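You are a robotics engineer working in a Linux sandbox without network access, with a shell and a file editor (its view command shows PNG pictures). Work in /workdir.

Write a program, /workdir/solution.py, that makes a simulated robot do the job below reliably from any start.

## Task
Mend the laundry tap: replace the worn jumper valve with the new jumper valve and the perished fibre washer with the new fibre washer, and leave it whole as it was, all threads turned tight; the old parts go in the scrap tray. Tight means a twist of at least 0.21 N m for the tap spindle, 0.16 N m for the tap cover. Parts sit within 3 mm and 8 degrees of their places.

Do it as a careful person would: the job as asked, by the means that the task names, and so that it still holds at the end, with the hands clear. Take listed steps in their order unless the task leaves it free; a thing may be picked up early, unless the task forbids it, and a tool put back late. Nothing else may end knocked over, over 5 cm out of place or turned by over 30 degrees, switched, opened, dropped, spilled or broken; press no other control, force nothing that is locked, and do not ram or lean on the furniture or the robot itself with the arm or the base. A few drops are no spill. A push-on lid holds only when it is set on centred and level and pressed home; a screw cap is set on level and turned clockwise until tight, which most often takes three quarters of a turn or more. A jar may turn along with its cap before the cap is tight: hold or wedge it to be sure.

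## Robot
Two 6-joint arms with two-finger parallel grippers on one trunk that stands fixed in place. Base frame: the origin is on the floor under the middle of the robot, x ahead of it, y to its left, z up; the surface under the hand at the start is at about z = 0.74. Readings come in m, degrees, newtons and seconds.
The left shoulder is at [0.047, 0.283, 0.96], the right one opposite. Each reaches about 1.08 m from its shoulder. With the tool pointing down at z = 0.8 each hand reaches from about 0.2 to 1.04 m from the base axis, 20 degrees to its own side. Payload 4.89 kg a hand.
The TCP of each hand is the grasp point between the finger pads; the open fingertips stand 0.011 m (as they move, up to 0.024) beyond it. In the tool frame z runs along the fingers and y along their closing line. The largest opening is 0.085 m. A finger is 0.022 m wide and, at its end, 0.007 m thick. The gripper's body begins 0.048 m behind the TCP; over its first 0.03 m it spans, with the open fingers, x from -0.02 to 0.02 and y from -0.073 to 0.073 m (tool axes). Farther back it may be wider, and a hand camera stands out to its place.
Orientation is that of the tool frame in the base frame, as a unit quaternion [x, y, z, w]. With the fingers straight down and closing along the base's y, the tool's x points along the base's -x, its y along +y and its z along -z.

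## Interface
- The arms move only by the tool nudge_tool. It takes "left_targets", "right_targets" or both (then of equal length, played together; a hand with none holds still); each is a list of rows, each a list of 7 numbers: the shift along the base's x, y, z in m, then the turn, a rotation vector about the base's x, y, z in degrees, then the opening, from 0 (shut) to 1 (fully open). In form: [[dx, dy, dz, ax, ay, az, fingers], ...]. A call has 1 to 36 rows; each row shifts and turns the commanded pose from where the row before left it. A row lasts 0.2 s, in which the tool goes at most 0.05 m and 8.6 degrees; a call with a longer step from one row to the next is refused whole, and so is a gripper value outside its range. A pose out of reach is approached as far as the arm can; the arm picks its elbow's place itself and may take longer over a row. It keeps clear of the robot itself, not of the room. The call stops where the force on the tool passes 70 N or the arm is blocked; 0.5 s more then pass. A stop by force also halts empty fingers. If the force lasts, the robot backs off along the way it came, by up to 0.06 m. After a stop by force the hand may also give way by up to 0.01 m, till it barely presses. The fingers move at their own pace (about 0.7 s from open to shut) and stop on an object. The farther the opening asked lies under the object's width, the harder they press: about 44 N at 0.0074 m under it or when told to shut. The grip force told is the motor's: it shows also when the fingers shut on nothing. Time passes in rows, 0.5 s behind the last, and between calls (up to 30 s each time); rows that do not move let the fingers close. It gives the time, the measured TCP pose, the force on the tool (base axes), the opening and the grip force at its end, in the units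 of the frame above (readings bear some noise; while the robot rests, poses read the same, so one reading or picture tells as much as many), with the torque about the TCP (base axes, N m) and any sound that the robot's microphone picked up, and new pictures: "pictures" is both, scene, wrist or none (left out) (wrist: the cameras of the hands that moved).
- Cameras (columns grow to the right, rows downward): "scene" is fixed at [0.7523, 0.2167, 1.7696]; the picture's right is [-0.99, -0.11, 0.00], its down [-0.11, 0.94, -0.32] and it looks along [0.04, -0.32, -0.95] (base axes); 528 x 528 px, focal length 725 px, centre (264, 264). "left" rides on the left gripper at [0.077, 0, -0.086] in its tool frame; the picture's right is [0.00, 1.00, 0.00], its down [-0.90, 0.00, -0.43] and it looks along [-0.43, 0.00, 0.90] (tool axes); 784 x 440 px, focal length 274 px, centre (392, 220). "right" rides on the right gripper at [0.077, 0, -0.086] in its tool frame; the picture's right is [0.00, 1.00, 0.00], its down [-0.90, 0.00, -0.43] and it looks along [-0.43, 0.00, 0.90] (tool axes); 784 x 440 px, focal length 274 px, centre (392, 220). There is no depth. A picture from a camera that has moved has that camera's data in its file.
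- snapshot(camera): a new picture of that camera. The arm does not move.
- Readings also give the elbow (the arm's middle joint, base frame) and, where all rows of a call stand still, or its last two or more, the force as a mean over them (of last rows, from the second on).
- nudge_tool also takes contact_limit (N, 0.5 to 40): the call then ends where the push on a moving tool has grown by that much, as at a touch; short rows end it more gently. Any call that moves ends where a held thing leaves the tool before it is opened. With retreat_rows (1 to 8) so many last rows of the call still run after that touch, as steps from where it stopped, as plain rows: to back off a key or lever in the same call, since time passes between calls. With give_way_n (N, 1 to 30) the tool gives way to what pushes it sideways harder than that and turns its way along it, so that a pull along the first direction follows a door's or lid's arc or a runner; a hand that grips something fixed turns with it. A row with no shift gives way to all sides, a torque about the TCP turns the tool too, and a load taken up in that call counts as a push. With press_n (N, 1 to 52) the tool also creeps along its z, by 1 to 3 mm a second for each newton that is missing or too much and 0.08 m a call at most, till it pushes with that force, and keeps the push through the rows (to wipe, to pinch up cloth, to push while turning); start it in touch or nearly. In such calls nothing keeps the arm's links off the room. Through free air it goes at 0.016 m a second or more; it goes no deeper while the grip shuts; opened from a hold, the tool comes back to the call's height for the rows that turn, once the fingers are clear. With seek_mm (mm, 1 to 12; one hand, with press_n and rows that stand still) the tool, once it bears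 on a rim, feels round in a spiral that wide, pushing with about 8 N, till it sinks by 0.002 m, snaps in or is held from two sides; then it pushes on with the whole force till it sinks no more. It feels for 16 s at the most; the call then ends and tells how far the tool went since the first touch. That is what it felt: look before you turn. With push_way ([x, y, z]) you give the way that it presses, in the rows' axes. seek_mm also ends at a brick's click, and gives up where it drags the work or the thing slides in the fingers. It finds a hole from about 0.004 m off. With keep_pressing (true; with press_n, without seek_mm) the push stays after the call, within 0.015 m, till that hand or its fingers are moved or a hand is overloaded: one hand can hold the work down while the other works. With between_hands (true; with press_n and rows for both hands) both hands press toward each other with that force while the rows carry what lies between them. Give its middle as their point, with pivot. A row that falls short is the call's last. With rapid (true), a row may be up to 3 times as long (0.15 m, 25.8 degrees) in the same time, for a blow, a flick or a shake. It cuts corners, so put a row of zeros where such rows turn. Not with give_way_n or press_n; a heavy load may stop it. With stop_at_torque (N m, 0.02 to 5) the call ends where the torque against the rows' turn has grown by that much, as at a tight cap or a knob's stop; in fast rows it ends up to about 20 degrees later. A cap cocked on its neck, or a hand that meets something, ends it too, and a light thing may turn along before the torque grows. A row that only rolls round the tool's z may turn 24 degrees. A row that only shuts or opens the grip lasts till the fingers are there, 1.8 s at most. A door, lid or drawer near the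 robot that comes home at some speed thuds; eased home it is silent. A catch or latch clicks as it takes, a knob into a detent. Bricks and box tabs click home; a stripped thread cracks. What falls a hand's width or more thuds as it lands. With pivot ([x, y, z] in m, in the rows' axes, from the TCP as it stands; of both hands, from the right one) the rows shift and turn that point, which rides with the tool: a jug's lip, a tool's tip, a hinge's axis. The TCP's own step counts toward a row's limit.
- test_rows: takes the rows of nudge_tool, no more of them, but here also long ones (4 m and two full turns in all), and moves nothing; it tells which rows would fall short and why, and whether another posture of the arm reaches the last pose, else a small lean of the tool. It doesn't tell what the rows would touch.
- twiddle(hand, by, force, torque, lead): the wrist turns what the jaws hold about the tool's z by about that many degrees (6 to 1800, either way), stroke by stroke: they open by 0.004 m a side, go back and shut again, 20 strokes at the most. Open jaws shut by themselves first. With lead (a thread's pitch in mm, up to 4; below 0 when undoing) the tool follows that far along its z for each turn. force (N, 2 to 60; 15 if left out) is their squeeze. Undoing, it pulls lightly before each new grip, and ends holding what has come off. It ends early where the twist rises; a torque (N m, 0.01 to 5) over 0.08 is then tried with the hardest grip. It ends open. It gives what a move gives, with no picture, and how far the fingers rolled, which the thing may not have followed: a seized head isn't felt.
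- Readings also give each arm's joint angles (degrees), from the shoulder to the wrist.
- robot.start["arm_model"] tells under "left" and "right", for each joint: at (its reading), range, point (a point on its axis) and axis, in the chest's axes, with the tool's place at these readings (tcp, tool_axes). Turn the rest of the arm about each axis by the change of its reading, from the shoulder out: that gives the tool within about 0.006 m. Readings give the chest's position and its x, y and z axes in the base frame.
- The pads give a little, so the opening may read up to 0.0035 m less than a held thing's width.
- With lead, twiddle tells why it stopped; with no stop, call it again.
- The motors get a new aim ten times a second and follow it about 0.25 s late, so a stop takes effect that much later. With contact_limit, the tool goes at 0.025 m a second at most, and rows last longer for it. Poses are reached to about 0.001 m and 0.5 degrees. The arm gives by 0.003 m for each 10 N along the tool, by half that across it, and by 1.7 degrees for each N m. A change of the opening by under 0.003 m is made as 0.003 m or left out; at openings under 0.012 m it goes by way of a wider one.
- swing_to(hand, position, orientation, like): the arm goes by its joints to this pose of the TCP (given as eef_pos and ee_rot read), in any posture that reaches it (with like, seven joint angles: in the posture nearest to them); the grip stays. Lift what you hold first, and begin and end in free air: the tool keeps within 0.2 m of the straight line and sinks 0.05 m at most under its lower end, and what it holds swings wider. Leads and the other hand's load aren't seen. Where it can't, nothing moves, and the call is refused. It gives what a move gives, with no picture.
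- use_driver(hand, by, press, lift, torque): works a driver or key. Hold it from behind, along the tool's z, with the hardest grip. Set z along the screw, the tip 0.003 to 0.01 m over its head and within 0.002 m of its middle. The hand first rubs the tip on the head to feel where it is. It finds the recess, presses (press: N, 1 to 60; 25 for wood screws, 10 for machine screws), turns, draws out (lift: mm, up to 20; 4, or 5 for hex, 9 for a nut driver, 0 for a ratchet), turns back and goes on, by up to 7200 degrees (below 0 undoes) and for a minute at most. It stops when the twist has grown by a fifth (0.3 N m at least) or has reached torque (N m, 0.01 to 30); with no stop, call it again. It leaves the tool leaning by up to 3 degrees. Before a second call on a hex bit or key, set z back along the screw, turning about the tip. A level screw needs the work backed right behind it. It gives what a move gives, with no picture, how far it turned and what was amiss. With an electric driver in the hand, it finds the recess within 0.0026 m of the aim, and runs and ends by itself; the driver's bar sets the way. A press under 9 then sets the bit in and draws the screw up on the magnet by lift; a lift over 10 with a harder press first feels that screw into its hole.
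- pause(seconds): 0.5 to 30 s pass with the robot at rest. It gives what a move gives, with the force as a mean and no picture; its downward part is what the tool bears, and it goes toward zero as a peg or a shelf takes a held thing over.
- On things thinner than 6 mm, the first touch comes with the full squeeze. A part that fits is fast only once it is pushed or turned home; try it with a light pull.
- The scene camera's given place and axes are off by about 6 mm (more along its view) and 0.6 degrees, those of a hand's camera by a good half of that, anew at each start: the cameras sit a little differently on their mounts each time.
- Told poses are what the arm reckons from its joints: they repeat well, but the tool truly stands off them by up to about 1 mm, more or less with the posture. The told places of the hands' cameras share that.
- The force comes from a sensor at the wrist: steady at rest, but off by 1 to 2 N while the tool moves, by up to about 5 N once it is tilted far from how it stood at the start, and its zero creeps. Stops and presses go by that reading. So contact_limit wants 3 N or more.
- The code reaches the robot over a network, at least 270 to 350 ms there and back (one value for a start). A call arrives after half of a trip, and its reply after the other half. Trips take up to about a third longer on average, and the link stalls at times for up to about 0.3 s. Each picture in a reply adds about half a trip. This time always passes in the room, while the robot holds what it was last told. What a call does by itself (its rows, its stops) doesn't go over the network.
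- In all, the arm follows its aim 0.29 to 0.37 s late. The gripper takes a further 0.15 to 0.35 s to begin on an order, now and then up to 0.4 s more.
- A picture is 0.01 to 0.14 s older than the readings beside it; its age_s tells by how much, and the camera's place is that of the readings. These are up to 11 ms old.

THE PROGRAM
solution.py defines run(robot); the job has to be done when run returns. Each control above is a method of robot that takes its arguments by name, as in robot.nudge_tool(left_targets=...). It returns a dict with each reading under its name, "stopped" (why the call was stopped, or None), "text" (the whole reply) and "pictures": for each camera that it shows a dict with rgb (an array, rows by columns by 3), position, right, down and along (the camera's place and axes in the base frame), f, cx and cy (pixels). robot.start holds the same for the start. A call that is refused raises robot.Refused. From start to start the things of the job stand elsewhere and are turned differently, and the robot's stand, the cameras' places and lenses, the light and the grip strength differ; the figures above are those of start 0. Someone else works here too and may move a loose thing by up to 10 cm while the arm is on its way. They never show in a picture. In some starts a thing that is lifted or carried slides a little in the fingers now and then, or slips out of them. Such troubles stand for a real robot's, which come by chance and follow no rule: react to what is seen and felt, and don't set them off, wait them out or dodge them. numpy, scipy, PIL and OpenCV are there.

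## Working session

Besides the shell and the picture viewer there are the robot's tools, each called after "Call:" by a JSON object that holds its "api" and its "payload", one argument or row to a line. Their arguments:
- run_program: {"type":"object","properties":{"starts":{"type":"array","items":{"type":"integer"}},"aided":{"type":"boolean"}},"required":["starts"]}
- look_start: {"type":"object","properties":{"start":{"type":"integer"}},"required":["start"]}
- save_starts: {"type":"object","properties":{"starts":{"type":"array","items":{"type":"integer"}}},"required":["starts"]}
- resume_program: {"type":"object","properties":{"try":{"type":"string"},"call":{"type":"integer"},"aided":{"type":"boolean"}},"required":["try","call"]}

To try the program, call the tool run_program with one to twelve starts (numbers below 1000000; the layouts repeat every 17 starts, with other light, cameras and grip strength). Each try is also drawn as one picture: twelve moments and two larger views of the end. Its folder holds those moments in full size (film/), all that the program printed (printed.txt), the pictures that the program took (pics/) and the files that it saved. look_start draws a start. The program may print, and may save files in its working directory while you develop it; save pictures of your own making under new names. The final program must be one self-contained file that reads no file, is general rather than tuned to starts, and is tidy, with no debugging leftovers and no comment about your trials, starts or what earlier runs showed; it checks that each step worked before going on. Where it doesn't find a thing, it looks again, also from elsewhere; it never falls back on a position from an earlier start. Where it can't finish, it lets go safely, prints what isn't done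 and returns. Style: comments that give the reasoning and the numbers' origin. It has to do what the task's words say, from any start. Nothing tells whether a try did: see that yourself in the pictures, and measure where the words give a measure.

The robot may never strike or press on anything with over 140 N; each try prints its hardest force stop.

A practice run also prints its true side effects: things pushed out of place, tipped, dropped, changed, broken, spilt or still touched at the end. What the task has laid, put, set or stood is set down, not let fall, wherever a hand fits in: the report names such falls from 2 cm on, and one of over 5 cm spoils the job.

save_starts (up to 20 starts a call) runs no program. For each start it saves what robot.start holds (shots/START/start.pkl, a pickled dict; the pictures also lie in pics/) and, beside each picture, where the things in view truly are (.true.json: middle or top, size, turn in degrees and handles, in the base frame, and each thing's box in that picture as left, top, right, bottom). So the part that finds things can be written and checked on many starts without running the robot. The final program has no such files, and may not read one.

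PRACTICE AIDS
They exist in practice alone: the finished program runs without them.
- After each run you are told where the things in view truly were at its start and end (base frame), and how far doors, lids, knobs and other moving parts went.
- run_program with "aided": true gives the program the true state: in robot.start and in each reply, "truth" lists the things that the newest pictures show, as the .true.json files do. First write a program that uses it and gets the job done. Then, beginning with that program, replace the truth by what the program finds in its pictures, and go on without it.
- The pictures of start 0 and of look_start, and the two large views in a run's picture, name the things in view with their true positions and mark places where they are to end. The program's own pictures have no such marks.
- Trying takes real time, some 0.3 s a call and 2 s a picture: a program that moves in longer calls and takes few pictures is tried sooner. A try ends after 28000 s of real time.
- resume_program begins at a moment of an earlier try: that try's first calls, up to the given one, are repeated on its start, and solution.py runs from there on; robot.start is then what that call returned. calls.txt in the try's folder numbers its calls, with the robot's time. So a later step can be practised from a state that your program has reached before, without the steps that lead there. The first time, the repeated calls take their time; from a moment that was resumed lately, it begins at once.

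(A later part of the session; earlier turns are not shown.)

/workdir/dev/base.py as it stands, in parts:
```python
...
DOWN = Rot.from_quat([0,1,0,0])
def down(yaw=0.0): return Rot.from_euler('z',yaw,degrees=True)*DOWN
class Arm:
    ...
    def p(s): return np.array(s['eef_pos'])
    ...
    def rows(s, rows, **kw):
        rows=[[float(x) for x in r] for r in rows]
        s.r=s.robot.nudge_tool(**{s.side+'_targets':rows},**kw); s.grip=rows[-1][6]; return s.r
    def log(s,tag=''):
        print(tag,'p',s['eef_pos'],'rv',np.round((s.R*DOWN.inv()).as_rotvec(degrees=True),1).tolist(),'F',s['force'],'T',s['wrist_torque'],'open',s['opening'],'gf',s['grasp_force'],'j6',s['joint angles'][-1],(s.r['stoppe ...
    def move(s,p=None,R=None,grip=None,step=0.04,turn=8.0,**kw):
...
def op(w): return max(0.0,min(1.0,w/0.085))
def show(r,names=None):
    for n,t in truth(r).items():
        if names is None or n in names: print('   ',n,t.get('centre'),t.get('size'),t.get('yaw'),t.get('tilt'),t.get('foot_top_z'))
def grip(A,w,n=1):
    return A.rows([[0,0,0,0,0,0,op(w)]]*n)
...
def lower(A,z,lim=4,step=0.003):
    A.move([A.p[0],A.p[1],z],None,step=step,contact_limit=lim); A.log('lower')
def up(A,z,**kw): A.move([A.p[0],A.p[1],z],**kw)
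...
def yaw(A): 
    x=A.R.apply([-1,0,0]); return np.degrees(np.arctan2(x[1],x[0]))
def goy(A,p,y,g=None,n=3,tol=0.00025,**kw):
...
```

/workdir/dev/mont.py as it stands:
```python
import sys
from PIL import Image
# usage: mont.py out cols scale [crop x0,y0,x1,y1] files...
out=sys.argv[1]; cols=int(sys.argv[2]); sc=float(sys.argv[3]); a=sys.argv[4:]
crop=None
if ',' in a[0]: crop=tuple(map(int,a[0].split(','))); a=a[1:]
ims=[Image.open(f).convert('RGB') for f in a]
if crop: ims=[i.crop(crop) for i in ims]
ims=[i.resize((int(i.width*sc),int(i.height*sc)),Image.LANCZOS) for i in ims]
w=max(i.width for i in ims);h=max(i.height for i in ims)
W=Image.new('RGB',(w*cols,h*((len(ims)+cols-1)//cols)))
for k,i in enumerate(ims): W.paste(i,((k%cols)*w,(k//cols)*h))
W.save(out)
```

View /tmp/a.png

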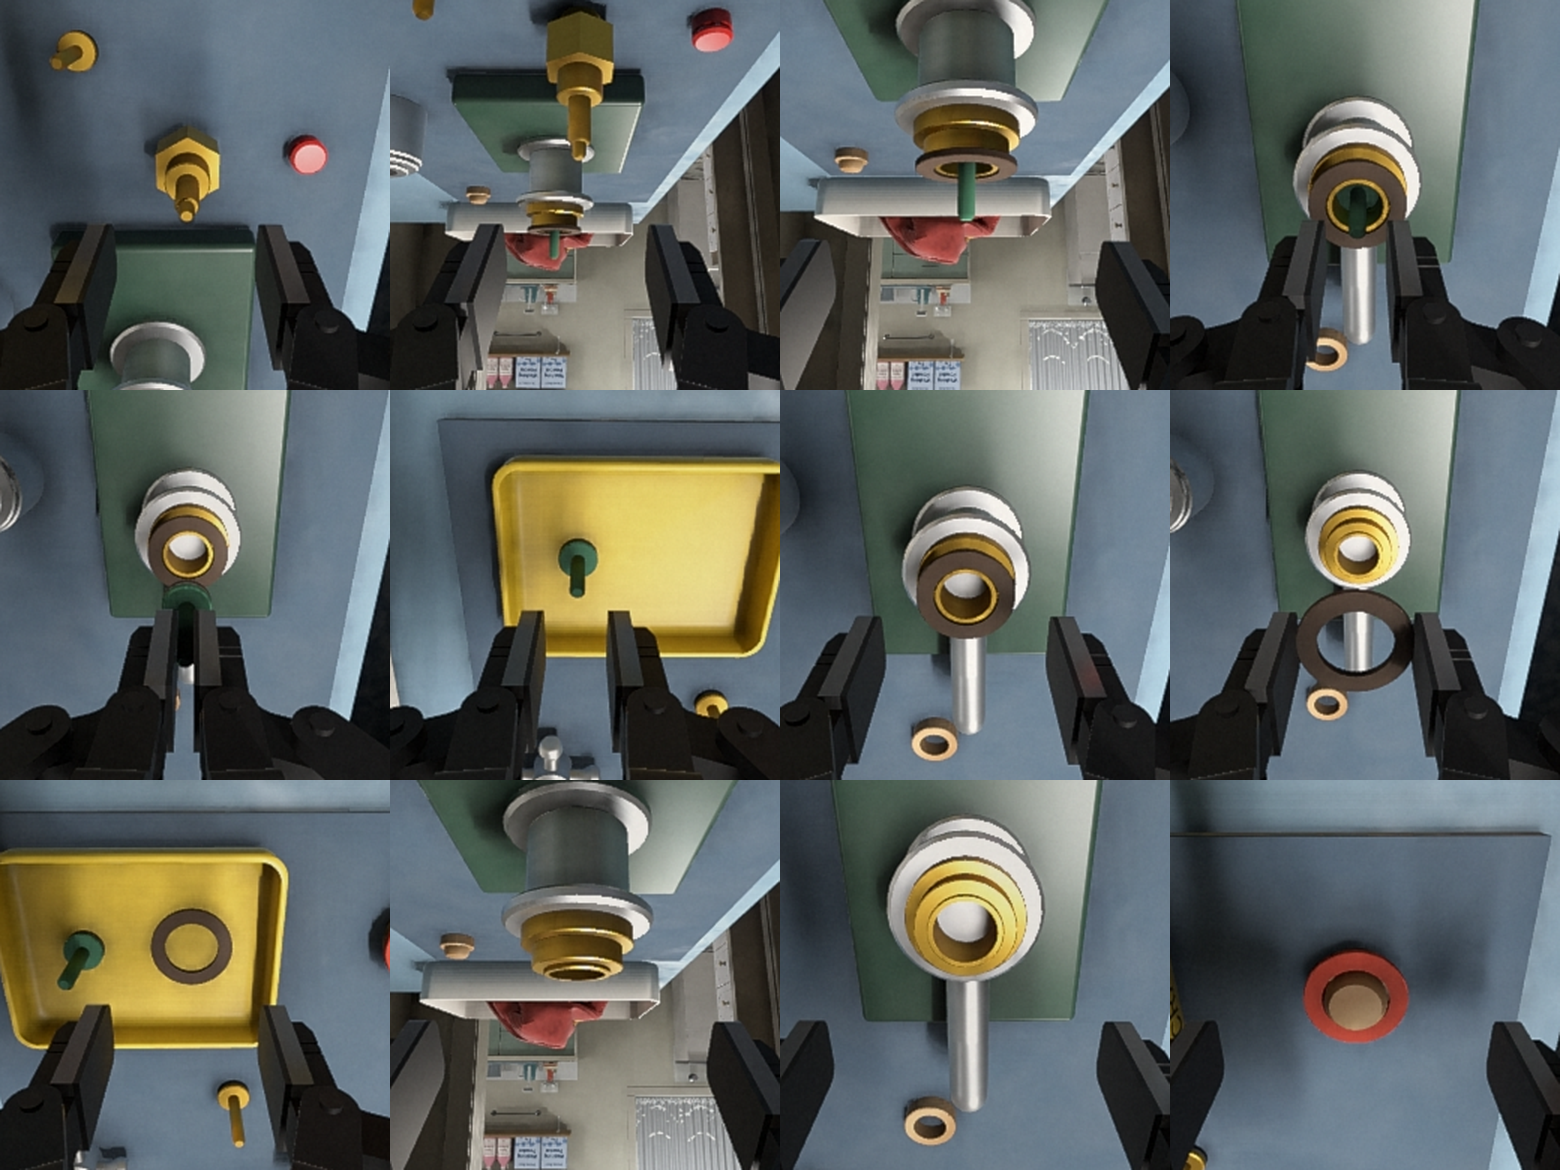

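```bash
cd /workdir; cat > dev/e10.py <<'EOF'
def run(robot):
    tap=np.array([0.821,-0.118,0.0])
    A=Arm(robot,'right'); A.grip=op(0.025)
    goy(A,[0.651,-0.15,0.86],0); goy(A,[0.651,-0.15,0.794],0); grip(A,0); A.log('valve'); up(A,0.92)
    goy(A,tap+[0,0,0.92],0);goy(A,tap+[0,0,0.882],0,pictures='wrist'); lower(A,0.85); grip(A,0.02); up(A,0.92,pictures='wrist'); show(A.r,['jumper valve'])
    goy(A,[0.556,-0.068,0.92],0,g=op(0.052));goy(A,[0.556,-0.068,0.7795],0); grip(A,0.036); A.log('washer'); up(A,0.92)
    goy(A,tap+[0,0,0.92],0);goy(A,tap+[0,0,0.856],0,pictures='wrist'); lower(A,0.84); grip(A,0.046); up(A,0.92,pictures='wrist'); show(A.r,['fibre washer'])
    goy(A,[0.701,-0.1,0.92],0,g=op(0.045));goy(A,[0.701,-0.1,0.785],0); grip(A,0); A.log('spindle'); up(A,0.93)
    goy(A,tap+[0,0,0.93],150);goy(A,tap+[0,0,0.893],150,pictures='wrist'); lower(A,0.85);A.rows([[0,0,0,0,0,0,0]],pictures='wrist'); show(A.r,['tap spindle'])
    A.rows([[0,0,-0.0015,0,0,0,0]]); A.log()
    for i in range(10):
        A.rows([[0,0,-0.0015*15/360,0,0,-15,0]]*2); A.log('turn')
    A.rows([[0,0,0,0,0,0,0]],pictures='wrist'); show(A.r,['tap spindle'])
EOF
cat dev/base.py dev/e10.py > solution.py
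```

```text
(no output)
```

Call:
{"api": "resume_program", "payload": {
  "try": "014_start3",
  "call": 444,
  "aided": true
}}

```text
start 3: the program ran to its end; ended at 744 s after 65 calls; force stops 0; side effects: tap spindle is still touched; picture: runs/015_start3/film.png
truly, at the start (base frame, m): jumper valve middle [0.65, -0.15, 0.767], turned -98.0 degrees; fibre washer middle [0.555, -0.068, 0.76], turned -180.0 degrees; cross handle middle [0.82, -0.118, 0.875], turned -180.0 degrees; tap spindle middle [0.82, -0.118, 0.858], turned -180.0 degrees; tap cover middle [0.82, -0.118, 0.838], turned 180.0 degrees; tap button middle [0.82, -0.118, 0.891], turned -180.0 degrees; tap scrap top [0.558, -0.198, 0.753], turned 180.0 degrees; tap leaflet middle [0.728, -0.429, 0.873], turned 177.0 degrees; scrap tray middle [0.558, -0.198, 0.76], turned 180.0 degrees
truly, at the end (base frame, m): jumper valve middle [0.821, -0.118, 0.833], turned -105.0 degrees; fibre washer middle [0.819, -0.119, 0.833], turned 142.0 degrees; cross handle middle [0.701, -0.24, 0.759], turned 180.0 degrees; tap spindle middle [0.821, -0.118, 0.863], turned -60.0 degrees; tap cover middle [0.803, -0.235, 0.772], turned -109.0 degrees; tap button middle [0.701, -0.039, 0.755], turned -156.0 degrees; worn jumper valve middle [0.56, -0.222, 0.771], turned -179.0 degrees; perished fibre washer middle [0.559, -0.173, 0.754], turned 180.0 degrees; tap scrap top [0.559, -0.195, 0.753], turned -180.0 degrees; tap body middle [0.84, -0.118, 0.79], turned -180.0 degrees; tap board middle [0.821, -0.143, 0.753], turned -180.0 degrees; scrap tray middle [0.559, -0.195, 0.76], turned -180.0 degrees; tap leaflet middle [0.728, -0.429, 0.873], turned 177.0 degrees
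 F [0.4, 0.5, 1.2] T [-0.05, 0.1, 0.0] open 0.006 gf 37.7 j6 12.6 stopped in row 7 (right hand): the force on the tool changed by as muc
    jumper valve [0.821, -0.118, 0.833] [0.018, 0.018, 0.036] -105.0 0 [0.815, 0.851]
washer p [0.556, -0.068, 0.7797] rv [0.2, 0.1, 0.1] F [0.6, 0.4, 1.0] T [-0.03, 0.05, -0.02] open 0.0376 gf 17.8 j6 22.5 
lower p [0.8211, -0.1177, 0.8542] rv [0.2, 0.3, 0.1] F [0.3, 0.3, -0.4] T [-0.03, 0.05, -0.02] open 0.036 gf 0.1 j6 12.1 stopped in row 4 (right hand): the force on the tool changed by as muc
    fibre washer [0.82, -0.121, 0.833] [0.038, 0.038, 0.003] 170.0 6 [0.829, 0.837]
spindle p [0.7005, -0.1003, 0.7851] rv [0.1, 0.1, 0.1] F [0.4, 1.2, 0.0] T [-0.08, 0.08, -0.01] open 0.0284 gf 39.5 j6 15.6 
lower p [0.821, -0.1172, 0.8694] rv [-0.2, 0.2, 149.7] F [0.4, 0.3, 0.7] T [-0.05, 0.03, 0.01] open 0.0284 gf 38.5 j6 -137.4 stopped in row 11 (right hand): the force on the tool changed by as mu
    tap spindle [0.822, -0.117, 0.867] [0.029, 0.033, 0.068] -120.0 0 [0.833, 0.901]
 p [0.821, -0.1172, 0.8694] rv [-0.2, -0.0, 149.7] F [0.2, 0.1, 3.0] T [-0.03, 0.07, 0.0] open 0.0284 gf 39.1 j6 -137.4 
turn p [0.821, -0.1168, 0.8693] rv [-0.1, -0.3, 119.9] F [0.4, 0.9, 4.1] T [0.0, 0.13, -0.01] open 0.0284 gf 38.6 j6 -107.6 
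turn p [0.8206, -0.1178, 0.8658] rv [0.3, 0.0, 89.8] F [-2.5, 0.4, -2.9] T [-0.07, 0.04, 0.0] open 0.0284 gf 38.8 j6 -77.6 
turn p [0.8207, -0.1179, 0.8657] rv [0.2, -0.1, 60.1] F [0.4, 0.6, -4.6] T [-0.04, 0.05, 0.03] open 0.0284 gf 39.0 j6 -47.9 
turn p [0.8208, -0.118, 0.8656] rv [0.0, -0.2, 30.0] F [-0.1, 0.2, -5.9] T [-0.03, 0.05, 0.02] open 0.0284 gf 38.7 j6 -17.8 
turn p [0.8208, -0.118, 0.8654] rv [0.0, -0.2, -0.2] F [-1.3, -2.2, -5.6] T [-0.07, -0.01, 0.05] open 0.0284 gf 39.0 j6 12.5 
turn p [0.8208, -0.1181, 0.8653] rv [-0.1, -0.3, -30.3] F [-1.0, -2.0, -3.7] T [-0.12, 0.12, 0.03] open 0.0284 gf 38.6 j6 42.6 
turn p [0.821, -0.1181, 0.8652] rv [-0.1, -0.2, -60.4] F [-1.3, -2.2, -3.8] T [-0.03, 0.07, 0.02] open 0.0284 gf 38.9 j6 72.8 
turn p [0.8209, -0.1181, 0.8651] rv [-0.4, -0.3, -90.4] F [-4.5, -2.2, -2.6] T [-0.09, 0.12, 0.03] open 0.0284 gf 38.7 j6 102.7 
turn p [0.8209, -0.1181, 0.8649] rv [-0.3, -0.3, -120.2] F [-4.9, -2.3, -2.6] T [-0.26, 0.07, 0.01] open 0.0284 gf 38.7 j6 132.5 
turn p [0.8208, -0.1179, 0.8648] rv [-0.5, -0.3, -150.1] F [-3.8, -3.2, -2.8] T [0.03, 0.09, 0.01] open 0.0284 gf 38.6 j6 162.5 
    tap spindle [0.821, -0.118, 0.863] [0.029, 0.033, 0.068] -60.0 0 [0.829, 0.897]
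```

```bash
cd /workdir; head -5 runs/015_start3/printed.txt; tail -1 runs/015_start3/calls.txt;  python3 dev/mont.py /tmp/a.png 4 1.5 262,100,522,360 $(ls runs/015_start3/pics/*right.png | tail -n 7)
```

```text
valve p [0.6507, -0.1494, 0.7943] rv [0.0, -0.1, -0.3] F [0.6, 0.5, -0.2] T [-0.05, 0.1, -0.01] open 0.0064 gf 36.8 j6 13.0 
lower p [0.8214, -0.118, 0.8702] rv [-0.3, -0.3, -0.3] F [0.4, 0.5, 1.2] T [-0.05, 0.1, 0.0] open 0.006 gf 37.7 j6 12.6 stopped in row 7 (right hand): the force on the tool changed by as muc
    jumper valve [0.821, -0.118, 0.833] [0.018, 0.018, 0.036] -105.0 0 [0.815, 0.851]
washer p [0.556, -0.068, 0.7797] rv [0.2, 0.1, 0.1] F [0.6, 0.4, 1.0] T [-0.03, 0.05, -0.02] open 0.0376 gf 17.8 j6 22.5 
lower p [0.8211, -0.1177, 0.8542] rv [0.2, 0.3, 0.1] F [0.3, 0.3, -0.4] T [-0.03, 0.05, -0.02] open 0.036 gf 0.1 j6 12.1 stopped in row 4 (right hand): the force on the tool changed by as muc
509 743.7 s nudge_tool
```

View /tmp/a.png

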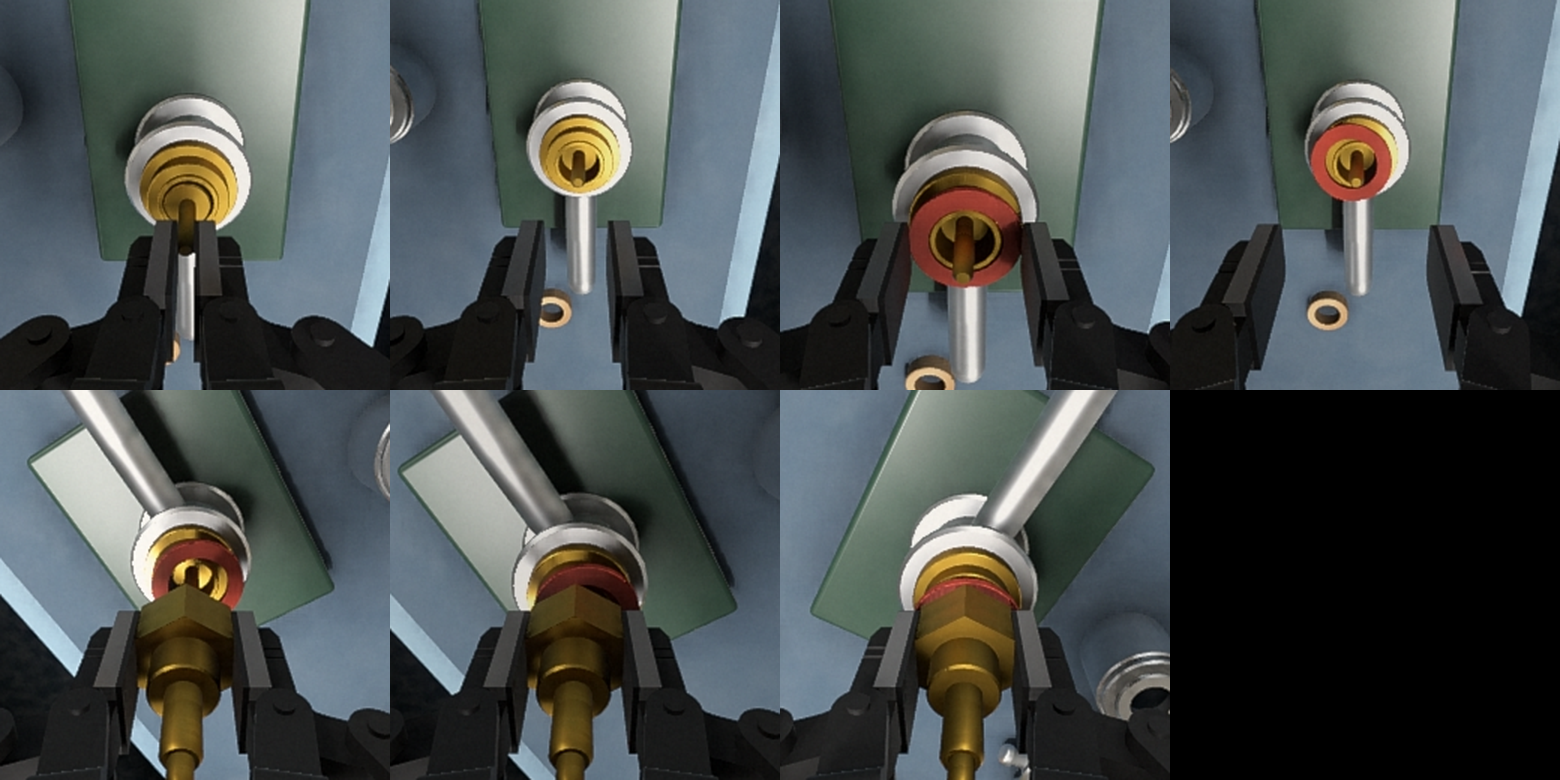

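```bash
cd /workdir; ls runs/014_start3/pics/*right.png | tr '\n' ' '; cat > dev/cam.py <<'EOF'
import json,numpy as np,cv2
from PIL import Image
def load(f):
    d=json.load(open(f[:-4]+'.json')); d={k:np.array(v) if isinstance(v,list) else v for k,v in d.items()}
    d['rgb']=np.array(Image.open(f).convert('RGB')); return d
def proj(c,P):
    q=np.atleast_2d(P)-c['position']; z=q@c['along']
    return np.stack([c['cx']+c['f']*(q@c['right'])/z,c['cy']+c['f']*(q@c['down'])/z],-1)
def ortho(c,ctr,half,res):
    n=int(2*half/res); g=(np.arange(n)-(n-1)/2)*res
    Y,X=np.meshgrid(g,g)
    P=np.stack([ctr[0]+X,ctr[1]+Y,np.full_like(X,ctr[2])],-1).reshape(-1,3)
    uv=(proj(c,P)-0.5).reshape(n,n,2).astype(np.float32)
    return cv2.remap(c['rgb'],uv[...,0],uv[...,1],cv2.INTER_CUBIC)
EOF
python3 - <<'EOF'
import sys,glob; sys.path.insert(0,'/workdir/dev')
from cam import *
fs=sorted(glob.glob('/workdir/runs/014_start3/pics/*right.png'))[-12:]
out=[]
for k,ctr in [(10,[0.821,-0.118,0.832]),(6,[0.821,-0.118,0.833]),(11,[0.556,-0.068,0.762])]:
    c=load(fs[k]); im=ortho(c,ctr,0.026,0.0001).copy()
    for i in range(0,520,10):
        cv2.line(im,(i,0),(i,12 if (i-260)%50==0 else 5),(0,255,0)); cv2.line(im,(0,i),(12 if (i-260)%50==0 else 5,i),(0,255,0))
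    out.append(im)
Image.fromarray(np.hstack(out)).save('/tmp/a.png')
EOF
```

```text
runs/014_start3/pics/426_right.png runs/014_start3/pics/436_right.png runs/014_start3/pics/439_right.png runs/014_start3/pics/443_right.png runs/014_start3/pics/450_right.png runs/014_start3/pics/458_right.png runs/014_start3/pics/465_right.png runs/014_start3/pics/471_right.png runs/014_start3/pics/479_right.png runs/014_start3/pics/488_right.png runs/014_start3/pics/491_right.png runs/014_start3/pics/498_right.png runs/014_start3/pics/506_right.png 
```

View /tmp/a.png

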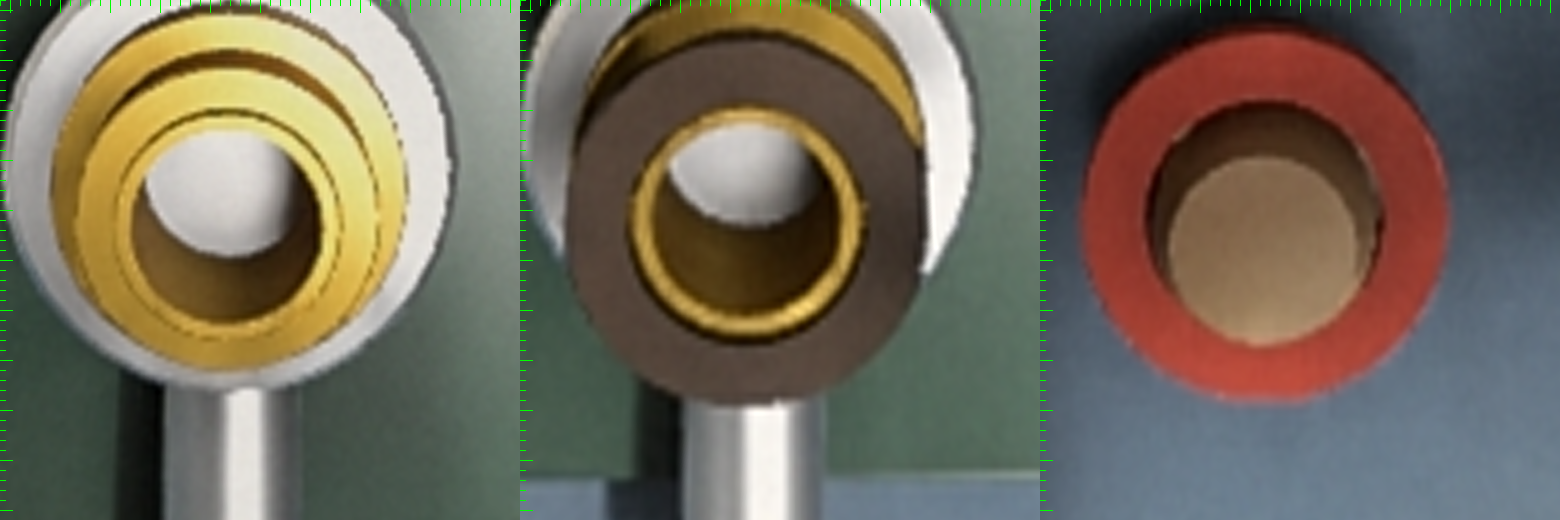

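```bash
cd /workdir; cat > dev/e10.py <<'EOF'
def run(robot):
    tap=np.array([0.821,-0.118,0.0])
    A=Arm(robot,'right'); A.grip=op(0.025)
    goy(A,[0.651,-0.15,0.86],0); goy(A,[0.651,-0.15,0.794],0); grip(A,0); A.log('valve'); up(A,0.92)
    goy(A,tap+[0,0,0.92],0);goy(A,tap+[-0.0003,0,0.882],0); lower(A,0.85); grip(A,0.02); up(A,0.92)
    goy(A,[0.556,-0.068,0.92],0,g=op(0.052));goy(A,[0.556,-0.068,0.777],0); grip(A,0.0); A.log('washer'); up(A,0.92)
    goy(A,tap+[0,0,0.92],0);goy(A,tap+[0,0,0.853],0,pictures='wrist'); lower(A,0.84,step=0.001); grip(A,0.046); up(A,0.92,pictures='wrist'); show(A.r,['fibre washer','jumper valve'])
    goy(A,[0.701,-0.1,0.92],0,g=op(0.045));goy(A,[0.701,-0.1,0.785],0); grip(A,0); A.log('spindle'); up(A,0.93)
    goy(A,tap+[0,0,0.93],150);goy(A,tap+[0,0,0.893],150); lower(A,0.85)
    A.rows([[0,0,-0.0015,0,0,0,0]]); A.log()
    tot=0
    for k in range(6):
        A.rows([[0,0,-0.0015*10/360,0,0,-10,0]]*30,stop_at_torque=0.12); A.log('stroke %d'%k)
        if A.r['stopped']: break
        z=A.p[2]
        grip(A,0.042); goy(A,tap+[0,0,z],150);grip(A,0)
    for i in range(22):
        A.rows([[0,0,0,0,0,-1.5,0]]); print(round(yaw(A),1),A['wrist_torque'][2],A['force'][2],[l for l in A.r['text'].split('\n') if 'sound' in l or 'heard' in l],end=' | ')
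    A.rows([[0,0,0,0,0,0,0]],pictures='wrist'); show(A.r,['tap spindle','tap body'])
EOF
cat dev/base.py dev/e10.py > solution.py
```

```text
(no output)
```

Call:
{"api": "resume_program", "payload": {
  "try": "014_start3",
  "call": 444,
  "aided": true
}}

```text
start 3: the program ran to its end; ended at 840 s after 105 calls; force stops 0; side effects: tap spindle is still touched; picture: runs/016_start3/film.png
truly, at the start (base frame, m): jumper valve middle [0.65, -0.15, 0.767], turned -98.0 degrees; fibre washer middle [0.555, -0.068, 0.76], turned -180.0 degrees; cross handle middle [0.82, -0.118, 0.875], turned -180.0 degrees; tap spindle middle [0.82, -0.118, 0.858], turned -180.0 degrees; tap cover middle [0.82, -0.118, 0.838], turned 180.0 degrees; tap button middle [0.82, -0.118, 0.891], turned -180.0 degrees; tap scrap top [0.558, -0.198, 0.753], turned 180.0 degrees; tap leaflet middle [0.728, -0.429, 0.873], turned 177.0 degrees; scrap tray middle [0.558, -0.198, 0.76], turned 180.0 degrees
truly, at the end (base frame, m): jumper valve middle [0.821, -0.118, 0.833], turned -100.0 degrees; fibre washer middle [0.821, -0.118, 0.831], turned 177.0 degrees; cross handle middle [0.701, -0.24, 0.759], turned 180.0 degrees; tap spindle middle [0.821, -0.118, 0.858], turned -144.0 degrees; tap cover middle [0.803, -0.235, 0.772], turned -110.0 degrees; tap button middle [0.701, -0.039, 0.755], turned -156.0 degrees; worn jumper valve middle [0.56, -0.222, 0.771], turned -179.0 degrees; perished fibre washer middle [0.559, -0.173, 0.754], turned 180.0 degrees; tap scrap top [0.559, -0.195, 0.753], turned -180.0 degrees; tap body middle [0.84, -0.118, 0.79], turned 180.0 degrees; tap board middle [0.821, -0.143, 0.753], turned 180.0 degrees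; scrap tray middle [0.559, -0.195, 0.76], turned -180.0 degrees; tap leaflet middle [0.728, -0.429, 0.873], turned 177.0 degrees
37.8 j6 12.2 
lower p [0.8214, -0.118, 0.8601] rv [0.2, -0.2, -0.1] F [1.0, 0.9, 1.2] T [-0.09, 0.13, 0.0] open 0.0064 gf 37.5 j6 12.3 stopped in row 10 (right hand): the force on the tool changed by as mu
washer p [0.5567, -0.0688, 0.7772] rv [-0.1, 0.1, -0.1] F [0.7, 0.8, 0.1] T [-0.09, 0.12, -0.03] open 0.0376 gf 38.6 j6 22.7 
lower p [0.8208, -0.1183, 0.8497] rv [0.3, 0.2, -0.1] F [0.2, 0.4, 1.0] T [-0.06, 0.04, 0.0] open 0.0376 gf 38.2 j6 12.2 stopped in row 7 (right hand): the force on the tool changed by as muc
    jumper valve [0.821, -0.118, 0.833] [0.018, 0.018, 0.036] -100.0 0 [0.815, 0.851]
    fibre washer [0.82, -0.118, 0.833] [0.038, 0.038, 0.003] 180.0 5 [0.83, 0.836]
spindle p [0.7013, -0.0996, 0.7843] rv [0.3, 0.3, 0.3] F [0.4, 1.3, 0.0] T [-0.07, 0.1, 0.0] open 0.0284 gf 39.0 j6 15.2 
lower p [0.8211, -0.1179, 0.8673] rv [-0.2, -0.0, 150.1] F [0.4, 0.7, 0.6] T [-0.08, 0.05, -0.01] open 0.0284 gf 39.1 j6 -137.8 stopped in row 12 (right hand): the force on the tool changed by as mu
 p [0.8211, -0.1179, 0.8673] rv [-0.2, -0.0, 150.1] F [0.1, 0.7, 2.6] T [-0.11, 0.04, 0.0] open 0.0284 gf 39.1 j6 -137.8 
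stroke 0 p [0.82, -0.1184, 0.8636] rv [-0.2, 0.2, -149.9] F [-4.1, 0.4, -5.9] T [-0.09, -0.01, 0.01] open 0.0284 gf 38.6 j6 162.1 
stroke 1 p [0.8207, -0.1182, 0.8628] rv [-0.5, 0.3, -149.7] F [0.2, 0.8, -2.0] T [-0.09, 0.08, -0.04] open 0.0284 gf 38.6 j6 161.8 
stroke 2 p [0.8206, -0.1179, 0.8611] rv [0.0, -0.3, -149.6] F [-3.4, -2.8, 0.4] T [-0.02, 0.03, 0.02] open 0.0284 gf 39.1 j6 161.9 
stroke 3 p [0.8213, -0.1176, 0.8591] rv [0.3, 0.3, -150.2] F [0.6, 5.0, -0.2] T [-0.27, 0.16, 0.04] open 0.0284 gf 38.9 j6 162.4 
stroke 4 p [0.8209, -0.1172, 0.8582] rv [-0.3, 0.0, -101.8] F [-1.6, 0.3, 0.1] T [-0.13, -0.19, -0.31] open 0.0284 gf 38.7 j6 114.0 stopped in row 27 (right hand): the torque grew by the amount asked; t
-101.8 0.3 -0.2 [] | -103.2 0.32 0.2 [] | -104.5 0.44 0.0 [] | -106.0 0.58 -0.4 [] | -107.2 0.65 -0.5 [] | -108.6 0.81 0.5 [] | -110.0 0.76 -0.1 [] | -111.3 0.97 -0.3 [] | -112.7 0.97 -0.4 [] | -114.3 0.95 -0.1 [] | -115.6 0.96 0.0 [] | -117.5 0.82 0.3 [] | -119.2 0.82 0.1 [] | -120.4 0.8 -0.6 [] | -122.0 0.81 -0.2 [] | -123.5 0.69 -0.1 [] | -125.0 0.72 0.3 [] | -126.9 0.73 -0.1 [] | -128.6 0.63 0.3 [] | -129.9 0.54 0.3 [] | -131.6 0.55 -0.6 [] | -132.7 0.63 -2.6 [] |     tap spindle [0.821, -0.118, 0.858] [0.029, 0.033, 0.068] -144.0 0 [0.824, 0.892]
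    tap body [0.84, -0.118, 0.79] [0.188, 0.11, 0.083] 180.0 0 [0.749, 0.832]
```

```bash
cd /workdir; head -8 runs/016_start3/printed.txt; tail -1 runs/016_start3/calls.txt
```

```text
valve p [0.6505, -0.1501, 0.7942] rv [0.5, -0.3, 0.3] F [0.3, 0.5, 0.1] T [-0.07, 0.05, -0.01] open 0.0064 gf 37.8 j6 12.2 
lower p [0.8214, -0.118, 0.8601] rv [0.2, -0.2, -0.1] F [1.0, 0.9, 1.2] T [-0.09, 0.13, 0.0] open 0.0064 gf 37.5 j6 12.3 stopped in row 10 (right hand): the force on the tool changed by as mu
washer p [0.5567, -0.0688, 0.7772] rv [-0.1, 0.1, -0.1] F [0.7, 0.8, 0.1] T [-0.09, 0.12, -0.03] open 0.0376 gf 38.6 j6 22.7 
lower p [0.8208, -0.1183, 0.8497] rv [0.3, 0.2, -0.1] F [0.2, 0.4, 1.0] T [-0.06, 0.04, 0.0] open 0.0376 gf 38.2 j6 12.2 stopped in row 7 (right hand): the force on the tool changed by as muc
    jumper valve [0.821, -0.118, 0.833] [0.018, 0.018, 0.036] -100.0 0 [0.815, 0.851]
    fibre washer [0.82, -0.118, 0.833] [0.038, 0.038, 0.003] 180.0 5 [0.83, 0.836]
spindle p [0.7013, -0.0996, 0.7843] rv [0.3, 0.3, 0.3] F [0.4, 1.3, 0.0] T [-0.07, 0.1, 0.0] open 0.0284 gf 39.0 j6 15.2 
lower p [0.8211, -0.1179, 0.8673] rv [-0.2, -0.0, 150.1] F [0.4, 0.7, 0.6] T [-0.08, 0.05, -0.01] open 0.0284 gf 39.1 j6 -137.8 stopped in row 12 (right hand): the force on the tool changed by as mu
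549 839.6 s nudge_tool
```

```bash
cd /workdir; cat > dev/e11.py <<'EOF'
def snd(A): return [l for l in A.r['text'].split('\n') if not l.startswith(('left','right','chest','time','stopped'))]
def run(robot):
    tap=np.array([0.821,-0.118,0.0])
    A=Arm(robot,'right'); A.grip=0
    grip(A,0.045); up(A,0.93)
    goy(A,[0.803,-0.235,0.93],0,g=op(0.07),n=1);goy(A,[0.803,-0.235,0.782],0); grip(A,0); A.log('cover'); up(A,0.94)
    goy(A,tap+[0,0,0.94],150,n=1);goy(A,tap+[0,0,0.90],150); lower(A,0.85)
    A.rows([[0,0,-0.0015,0,0,0,0]]); A.log()
    for k in range(7):
        A.rows([[0,0,-0.0015*15/360,0,0,-15,0]]*20,stop_at_torque=0.12); A.log('stroke %d'%k); print(snd(A))
        if A.r['stopped']: break
        z=A.p[2]
        grip(A,0.062); goy(A,tap+[0,0,z],150,n=2);grip(A,0)
    for i in range(12):
        A.rows([[0,0,0,0,0,-3,0]]); print(round(yaw(A),1),A['wrist_torque'][2],A['force'][2],snd(A),end=' | ')
        if A['wrist_torque'][2]>0.55: break
    A.rows([[0,0,0,0,0,0,0]],pictures='wrist'); show(A.r,['tap cover','tap body'])
    grip(A,0.07); up(A,0.93)
    goy(A,[0.701,-0.24,0.93],0,g=op(0.075),n=1);goy(A,[0.701,-0.24,0.770],0); grip(A,0); A.log('handle'); up(A,0.94)
    goy(A,tap+[0,0,0.94],0,n=1);goy(A,tap+[0,0,0.915],0); lower(A,0.87); grip(A,0.07); up(A,0.93)
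    goy(A,[0.701,-0.039,0.93],0,g=op(0.035),n=1);goy(A,[0.701,-0.039,0.7735],0); grip(A,0); A.log('button'); up(A,0.94)
    goy(A,tap+[0,0,0.94],0,n=1);goy(A,tap+[0,0,0.92],0); lower(A,0.90)
    for i in range(12):
        A.rows([[0,0,-0.001,0,0,0,0]]); print(A.p[2],A['force'],snd(A))
        if A['force'][2]>28: break
    grip(A,0.035); up(A,0.93,pictures='wrist'); show(A.r,['tap button','cross handle'])
EOF
cat dev/base.py dev/e11.py > solution.py
```

```text
(no output)
```

Call:
{"api": "resume_program", "payload": {
  "try": "016_start3",
  "call": 549,
  "aided": true
}}

```text
start 3: the program ran to its end; ended at 1025 s after 96 calls; force stops 0; side effects: none; picture: runs/017_start3/film.png
truly, at the start (base frame, m): jumper valve middle [0.65, -0.15, 0.767], turned -98.0 degrees; fibre washer middle [0.555, -0.068, 0.76], turned -180.0 degrees; cross handle middle [0.82, -0.118, 0.875], turned -180.0 degrees; tap spindle middle [0.82, -0.118, 0.858], turned -180.0 degrees; tap cover middle [0.82, -0.118, 0.838], turned 180.0 degrees; tap button middle [0.82, -0.118, 0.891], turned -180.0 degrees; tap scrap top [0.558, -0.198, 0.753], turned 180.0 degrees; tap leaflet middle [0.728, -0.429, 0.873], turned 177.0 degrees; scrap tray middle [0.558, -0.198, 0.76], turned 180.0 degrees
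truly, at the end (base frame, m): jumper valve middle [0.822, -0.118, 0.833], turned -103.0 degrees; fibre washer middle [0.821, -0.118, 0.831], turned 177.0 degrees; cross handle middle [0.821, -0.118, 0.875], turned 179.0 degrees; tap spindle middle [0.821, -0.118, 0.858], turned -152.0 degrees; tap cover middle [0.821, -0.118, 0.838], turned 44.0 degrees; tap button middle [0.822, -0.118, 0.893], turned -146.0 degrees; worn jumper valve middle [0.56, -0.222, 0.771], turned -179.0 degrees; perished fibre washer middle [0.559, -0.173, 0.754], turned 180.0 degrees; tap scrap top [0.559, -0.195, 0.753], turned -180.0 degrees; tap body middle [0.84, -0.118, 0.79], turned 180.0 degrees; tap board middle [0.821, -0.143, 0.753], turned 180.0 degrees; scrap tray middle [0.559, -0.195, 0.76], turned -180.0 degrees; tap leaflet middle [0.728, -0.429, 0.873], turned 177.0 degrees
8.5 j6 4.0 
lower p [0.8201, -0.1175, 0.8555] rv [0.2, -0.0, 150.1] F [0.8, 0.2, 0.6] T [-0.01, 0.16, -0.02] open 0.05 gf 35.7 j6 -137.8 stopped in row 17 (right hand): the force on the tool changed by as mu
 p [0.8202, -0.1175, 0.8555] rv [0.2, -0.0, 150.1] F [-3.3, -0.3, 2.6] T [-0.02, 0.07, -0.03] open 0.05 gf 35.9 j6 -137.8 
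stroke 0 p [0.8201, -0.1183, 0.8542] rv [-0.3, 0.0, -149.8] F [-4.2, -2.2, 4.3] T [-0.1, 0.13, 0.04] open 0.05 gf 36.1 j6 162.1 
[]
stroke 1 p [0.8204, -0.1182, 0.8526] rv [-0.2, 0.3, -150.5] F [1.0, 0.5, 2.6] T [-0.02, 0.19, 0.0] open 0.05 gf 37.8 j6 162.7 
[]
stroke 2 p [0.8207, -0.1177, 0.8519] rv [-0.2, 0.0, -150.2] F [0.8, 0.4, 2.2] T [-0.09, 0.15, 0.01] open 0.05 gf 38.3 j6 162.4 
[]
stroke 3 p [0.8205, -0.118, 0.8508] rv [0.0, -0.2, -150.0] F [1.1, 0.4, 2.4] T [-0.03, 0.18, 0.02] open 0.0504 gf 38.1 j6 162.3 
[]
stroke 4 p [0.8206, -0.1174, 0.8508] rv [0.0, 0.0, -74.1] F [0.1, 0.2, -0.7] T [0.01, 0.08, -0.19] open 0.0504 gf 38.4 j6 86.4 stopped in row 17 (right hand): the torque grew by the amount asked; t
[]
-75.9 0.19 -0.6 [] | -78.7 0.21 -0.7 [] | -81.9 0.25 -0.6 [] | -84.7 0.28 -0.9 [] | -87.7 0.27 -0.7 [] | -90.2 0.5 -0.4 [] | -92.3 1.11 -0.7 [] |     tap cover [0.821, -0.118, 0.838] [0.052, 0.052, 0.046] 44.0 0 [0.815, 0.861]
    tap body [0.84, -0.118, 0.79] [0.188, 0.11, 0.083] 180.0 0 [0.749, 0.832]
handle p [0.7011, -0.2396, 0.77] rv [-0.1, -0.2, 0.2] F [0.9, 0.6, -0.5] T [-0.06, 0.14, -0.02] open 0.058 gf 38.5 j6 3.9 
lower p [0.8213, -0.1176, 0.8856] rv [0.0, 0.3, -0.2] F [0.5, 0.5, 0.6] T [-0.03, 0.15, -0.02] open 0.058 gf 38.7 j6 12.5 stopped in row 12 (right hand): the force on the tool changed by as mu
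button p [0.7011, -0.0391, 0.7737] rv [0.0, 0.0, 0.2] F [0.9, 0.6, -0.2] T [-0.08, 0.13, -0.02] open 0.0176 gf 38.8 j6 20.1 
lower p [0.821, -0.1179, 0.9165] rv [0.5, 0.1, 0.2] F [0.9, 0.2, -0.1] T [-0.02, 0.15, -0.01] open 0.0176 gf 38.7 j6 11.9 stopped in row 4 (right hand): the force on the tool changed by as muc
0.9164 [1.1, 0.5, 1.7] []
0.9164 [1.0, 0.4, 3.5] []
0.9163 [0.5, 0.0, 5.5] []
0.9163 [-0.1, 0.1, 7.5] []
0.9163 [-0.4, -0.2, 9.3] []
0.9163 [-0.7, -0.4, 10.7] []
0.9162 [-1.1, -0.4, 12.6] []
0.9162 [-1.3, -0.7, 14.3] []
0.9162 [-1.9, -0.7, 16.1] []
0.9162 [-2.2, -1.2, 17.9] []
0.9161 [-2.5, -1.3, 19.7] []
0.9161 [-2.7, -1.3, 21.5] []
    cross handle [0.821, -0.118, 0.875] [0.058, 0.058, 0.02] 179.0 0 [0.865, 0.885]
    tap button [0.822, -0.118, 0.893] [0.018, 0.018, 0.012] -146.0 0 [0.887, 0.899]
```

```bash
cd /workdir; head -18 runs/017_start3/printed.txt; tail -1 runs/017_start3/calls.txt
cat > dev/e12.py <<'EOF'
def run(robot):
    A=Arm(robot,'right')
    up(A,1.08); A.move([0.70,-0.12,1.0],down(0))
    rng=np.random.default_rng(0)
    Z=[0,0,0,0,0,0,1]
    A.rows([Z]*3)
    c=A.p.copy(); 
    def e(): return np.round((A.p-c)*1000,1).tolist(), np.round((A.R*DOWN.inv()).as_rotvec(degrees=True)[:2],1).tolist()
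    for s,n in [(0.03,3)]*5+[(0.005,1)]*5+[(0.0005,1)]*8+[(0.0002,1)]*6:
        d=rng.normal(size=3); d*=s/np.linalg.norm(d); c+=d*n
        A.rows([[*d,0,0,0,1]]*n); a=e(); A.rows([Z]); b=e(); print(s,np.round(d*1000,1),a,b[0])
    for i in range(6):
        A.rows([[0,0,0,0,0,20 if i<3 else -20,1]]*2+[Z]); print('roll',e(),A['joint angles'])
EOF
cat dev/base.py dev/e12.py > solution.py
```

```text
cover p [0.8031, -0.2351, 0.783] rv [-0.2, 0.1, 0.0] F [1.1, 0.3, -0.1] T [-0.02, 0.17, -0.03] open 0.0512 gf 38.5 j6 4.0 
lower p [0.8201, -0.1175, 0.8555] rv [0.2, -0.0, 150.1] F [0.8, 0.2, 0.6] T [-0.01, 0.16, -0.02] open 0.05 gf 35.7 j6 -137.8 stopped in row 17 (right hand): the force on the tool changed by as mu
 p [0.8202, -0.1175, 0.8555] rv [0.2, -0.0, 150.1] F [-3.3, -0.3, 2.6] T [-0.02, 0.07, -0.03] open 0.05 gf 35.9 j6 -137.8 
stroke 0 p [0.8201, -0.1183, 0.8542] rv [-0.3, 0.0, -149.8] F [-4.2, -2.2, 4.3] T [-0.1, 0.13, 0.04] open 0.05 gf 36.1 j6 162.1 
[]
stroke 1 p [0.8204, -0.1182, 0.8526] rv [-0.2, 0.3, -150.5] F [1.0, 0.5, 2.6] T [-0.02, 0.19, 0.0] open 0.05 gf 37.8 j6 162.7 
[]
stroke 2 p [0.8207, -0.1177, 0.8519] rv [-0.2, 0.0, -150.2] F [0.8, 0.4, 2.2] T [-0.09, 0.15, 0.01] open 0.05 gf 38.3 j6 162.4 
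[]
stroke 3 p [0.8205, -0.118, 0.8508] rv [0.0, -0.2, -150.0] F [1.1, 0.4, 2.4] T [-0.03, 0.18, 0.02] open 0.0504 gf 38.1 j6 162.3 
[]
stroke 4 p [0.8206, -0.1174, 0.8508] rv [0.0, 0.0, -74.1] F [0.1, 0.2, -0.7] T [0.01, 0.08, -0.19] open 0.0504 gf 38.4 j6 86.4 stopped in row 17 (right hand): the torque grew by the amount asked; t
[]
-75.9 0.19 -0.6 [] | -78.7 0.21 -0.7 [] | -81.9 0.25 -0.6 [] | -84.7 0.28 -0.9 [] | -87.7 0.27 -0.7 [] | -90.2 0.5 -0.4 [] | -92.3 1.11 -0.7 [] |     tap cover [0.821, -0.118, 0.838] [0.052, 0.052, 0.046] 44.0 0 [0.815, 0.861]
    tap body [0.84, -0.118, 0.79] [0.188, 0.11, 0.083] 180.0 0 [0.749, 0.832]
handle p [0.7011, -0.2396, 0.77] rv [-0.1, -0.2, 0.2] F [0.9, 0.6, -0.5] T [-0.06, 0.14, -0.02] open 0.058 gf 38.5 j6 3.9 
lower p [0.8213, -0.1176, 0.8856] rv [0.0, 0.3, -0.2] F [0.5, 0.5, 0.6] T [-0.03, 0.15, -0.02] open 0.058 gf 38.7 j6 12.5 stopped in row 12 (right hand): the force on the tool changed by as mu
button p [0.7011, -0.0391, 0.7737] rv [0.0, 0.0, 0.2] F [0.9, 0.6, -0.2] T [-0.08, 0.13, -0.02] open 0.0176 gf 38.8 j6 20.1 
645 1024.5 s nudge_tool
```

Call:
{"api": "run_program", "payload": {
  "starts": [3]
}}

```text
start 3: the program ran to its end; ended at 73 s after 57 calls; force stops 0; side effects: none; picture: runs/018_start3/film.png
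truly, at the start (base frame, m): jumper valve middle [0.65, -0.15, 0.767], turned -98.0 degrees; fibre washer middle [0.555, -0.068, 0.76], turned -180.0 degrees; cross handle middle [0.82, -0.118, 0.875], turned -180.0 degrees; tap spindle middle [0.82, -0.118, 0.858], turned -180.0 degrees; tap cover middle [0.82, -0.118, 0.838], turned 180.0 degrees; tap button middle [0.82, -0.118, 0.891], turned -180.0 degrees; tap scrap top [0.558, -0.198, 0.753], turned 180.0 degrees; tap leaflet middle [0.728, -0.429, 0.873], turned 177.0 degrees; scrap tray middle [0.558, -0.198, 0.76], turned 180.0 degrees
truly, at the end (base frame, m): jumper valve middle [0.65, -0.15, 0.767], turned -98.0 degrees; fibre washer middle [0.555, -0.068, 0.76], turned -180.0 degrees; cross handle middle [0.82, -0.118, 0.875], turned -180.0 degrees; tap cover middle [0.82, -0.118, 0.838], turned 180.0 degrees; tap button middle [0.82, -0.118, 0.891], turned -180.0 degrees; tap scrap top [0.558, -0.198, 0.753], turned 180.0 degrees; scrap tray middle [0.558, -0.198, 0.76], turned 180.0 degrees; tap leaflet middle [0.728, -0.429, 0.873], turned 177.0 degrees; tap body middle [0.839, -0.118, 0.79], turned 180.0 degrees; tap board middle [0.82, -0.143, 0.753], turned 180.0 degrees; apricot towel middle [0.364, -0.12, 0.759], its own corners [[0.454, -0.034, 0.747], [0.271, -0.038, 0.747], [0.283, -0.215, 0.792], [0.456, -0.222, 0.747]], 30% lying open; towel basket middle [0.365, -0.128, 0.757], turned -180.0 degrees
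0.03 [ 5.7 -6.  28.9] ([0.0, -0.3, 0.3], [-0.1, 0.0]) [0.0, -0.1, 0.2]
0.03 [  4.8 -24.5  16.6] ([-0.3, -0.4, 0.4], [0.0, 0.0]) [-0.3, -0.1, 0.2]
0.03 [ 22.2  16.2 -12. ] ([-1.1, 0.7, 0.6], [-0.2, 0.0]) [-0.2, 0.3, 0.3]
0.03 [-26.9 -13.2   0.9] ([-0.6, 0.1, 0.3], [0.0, -0.1]) [-0.5, 0.5, 0.3]
0.03 [-26.4  -2.5 -14.1] ([-0.6, 0.7, 0.8], [-0.1, -0.1]) [-0.3, 0.8, 0.7]
0.005 [-3.8 -2.8 -1.6] ([-0.6, 0.4, 0.6], [-0.1, 0.0]) [-0.6, 0.5, 0.6]
0.005 [ 1.8  4.6 -0.6] ([-0.5, 0.6, 0.2], [-0.1, 0.0]) [-0.5, 0.6, 0.3]
0.005 [ 4.4 -2.1  1.1] ([-0.7, 0.3, 0.2], [-0.1, 0.0]) [-0.7, 0.3, 0.4]
0.005 [ 3.8  0.4 -3.2] ([-0.2, -0.3, 0.3], [-0.1, 0.0]) [-0.3, -0.3, 0.2]
0.005 [-4.4 -2.2  1. ] ([-0.2, 0.2, 0.2], [-0.1, 0.0]) [-0.2, 0.2, 0.1]
0.0005 [-0.5 -0.1 -0.1] ([-0.5, 0.4, 0.2], [-0.1, 0.0]) [-0.5, 0.3, 0.1]
0.0005 [0.4 0.2 0.3] ([-0.9, 0.2, -0.2], [-0.1, 0.0]) [-0.9, 0.3, -0.2]
0.0005 [-0.3 -0.1  0.4] ([-0.6, 0.2, 0.7], [-0.1, 0.0]) [-0.6, 0.3, 0.7]
0.0005 [ 0.3 -0.3  0.3] ([-0.9, 0.6, 0.4], [-0.1, 0.0]) [-0.9, 0.6, 0.4]
0.0005 [0.4 0.2 0.1] ([-0.4, 0.2, 0.2], [-0.1, 0.0]) [-0.4, 0.2, 0.3]
0.0005 [-0.1  0.3  0.4] ([-0.5, 0.0, 0.7], [-0.1, 0.0]) [-0.5, 0.0, 0.7]
0.0005 [0.4 0.3 0.1] ([-0.8, 0.9, 1.0], [-0.1, 0.0]) [-0.8, 0.9, 1.0]
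0.0005 [-0.4 -0.   0.2] ([-0.4, 0.9, 0.7], [-0.1, 0.0]) [-0.4, 0.9, 0.7]
0.0002 [-0.2  0.1  0.1] ([-0.2, 0.9, 0.7], [-0.1, 0.0]) [-0.2, 0.9, 0.7]
0.0002 [ 0.1 -0.2 -0.1] ([-0.3, 1.0, 0.7], [-0.1, 0.0]) [-0.3, 1.0, 0.7]
0.0002 [-0.  -0.1  0.2] ([-0.3, 1.1, 0.6], [-0.1, 0.0]) [-0.3, 1.1, 0.6]
0.0002 [-0.2  0.1 -0.1] ([-0.1, 1.0, 0.7], [-0.1, 0.0]) [-0.1, 1.0, 0.7]
0.0002 [0.1 0.1 0.1] ([-0.3, 0.9, 0.6], [-0.1, 0.0]) [-0.3, 0.9, 0.6]
0.0002 [-0.2  0.   0.1] ([-0.1, 0.9, 0.5], [-0.1, 0.0]) [-0.1, 0.9, 0.5]
roll ([-0.8, 0.7, 0.1], [0.0, 0.0]) [7.3, 15.8, 0.0, 84.2, 100.0, 90.0, -33.0]
roll ([-0.8, 0.7, 0.1], [0.1, 0.1]) [7.3, 15.8, 0.0, 84.2, 99.9, 90.0, -72.8]
roll ([-0.8, 0.8, 0.0], [0.1, 0.3]) [7.3, 15.9, 0.0, 84.1, 99.8, 90.1, -112.8]
roll ([-0.9, 0.8, 0.5], [0.1, 0.1]) [7.3, 15.8, 0.0, 84.1, 99.9, 90.0, -72.6]
roll ([-1.0, 0.4, 0.6], [0.0, 0.0]) [7.3, 15.7, 0.0, 84.2, 100.0, 90.0, -32.7]
roll ([-1.0, 0.4, 0.5], [-0.1, -0.1]) [7.3, 15.7, 0.0, 84.3, 100.0, 90.1, 7.2]
```

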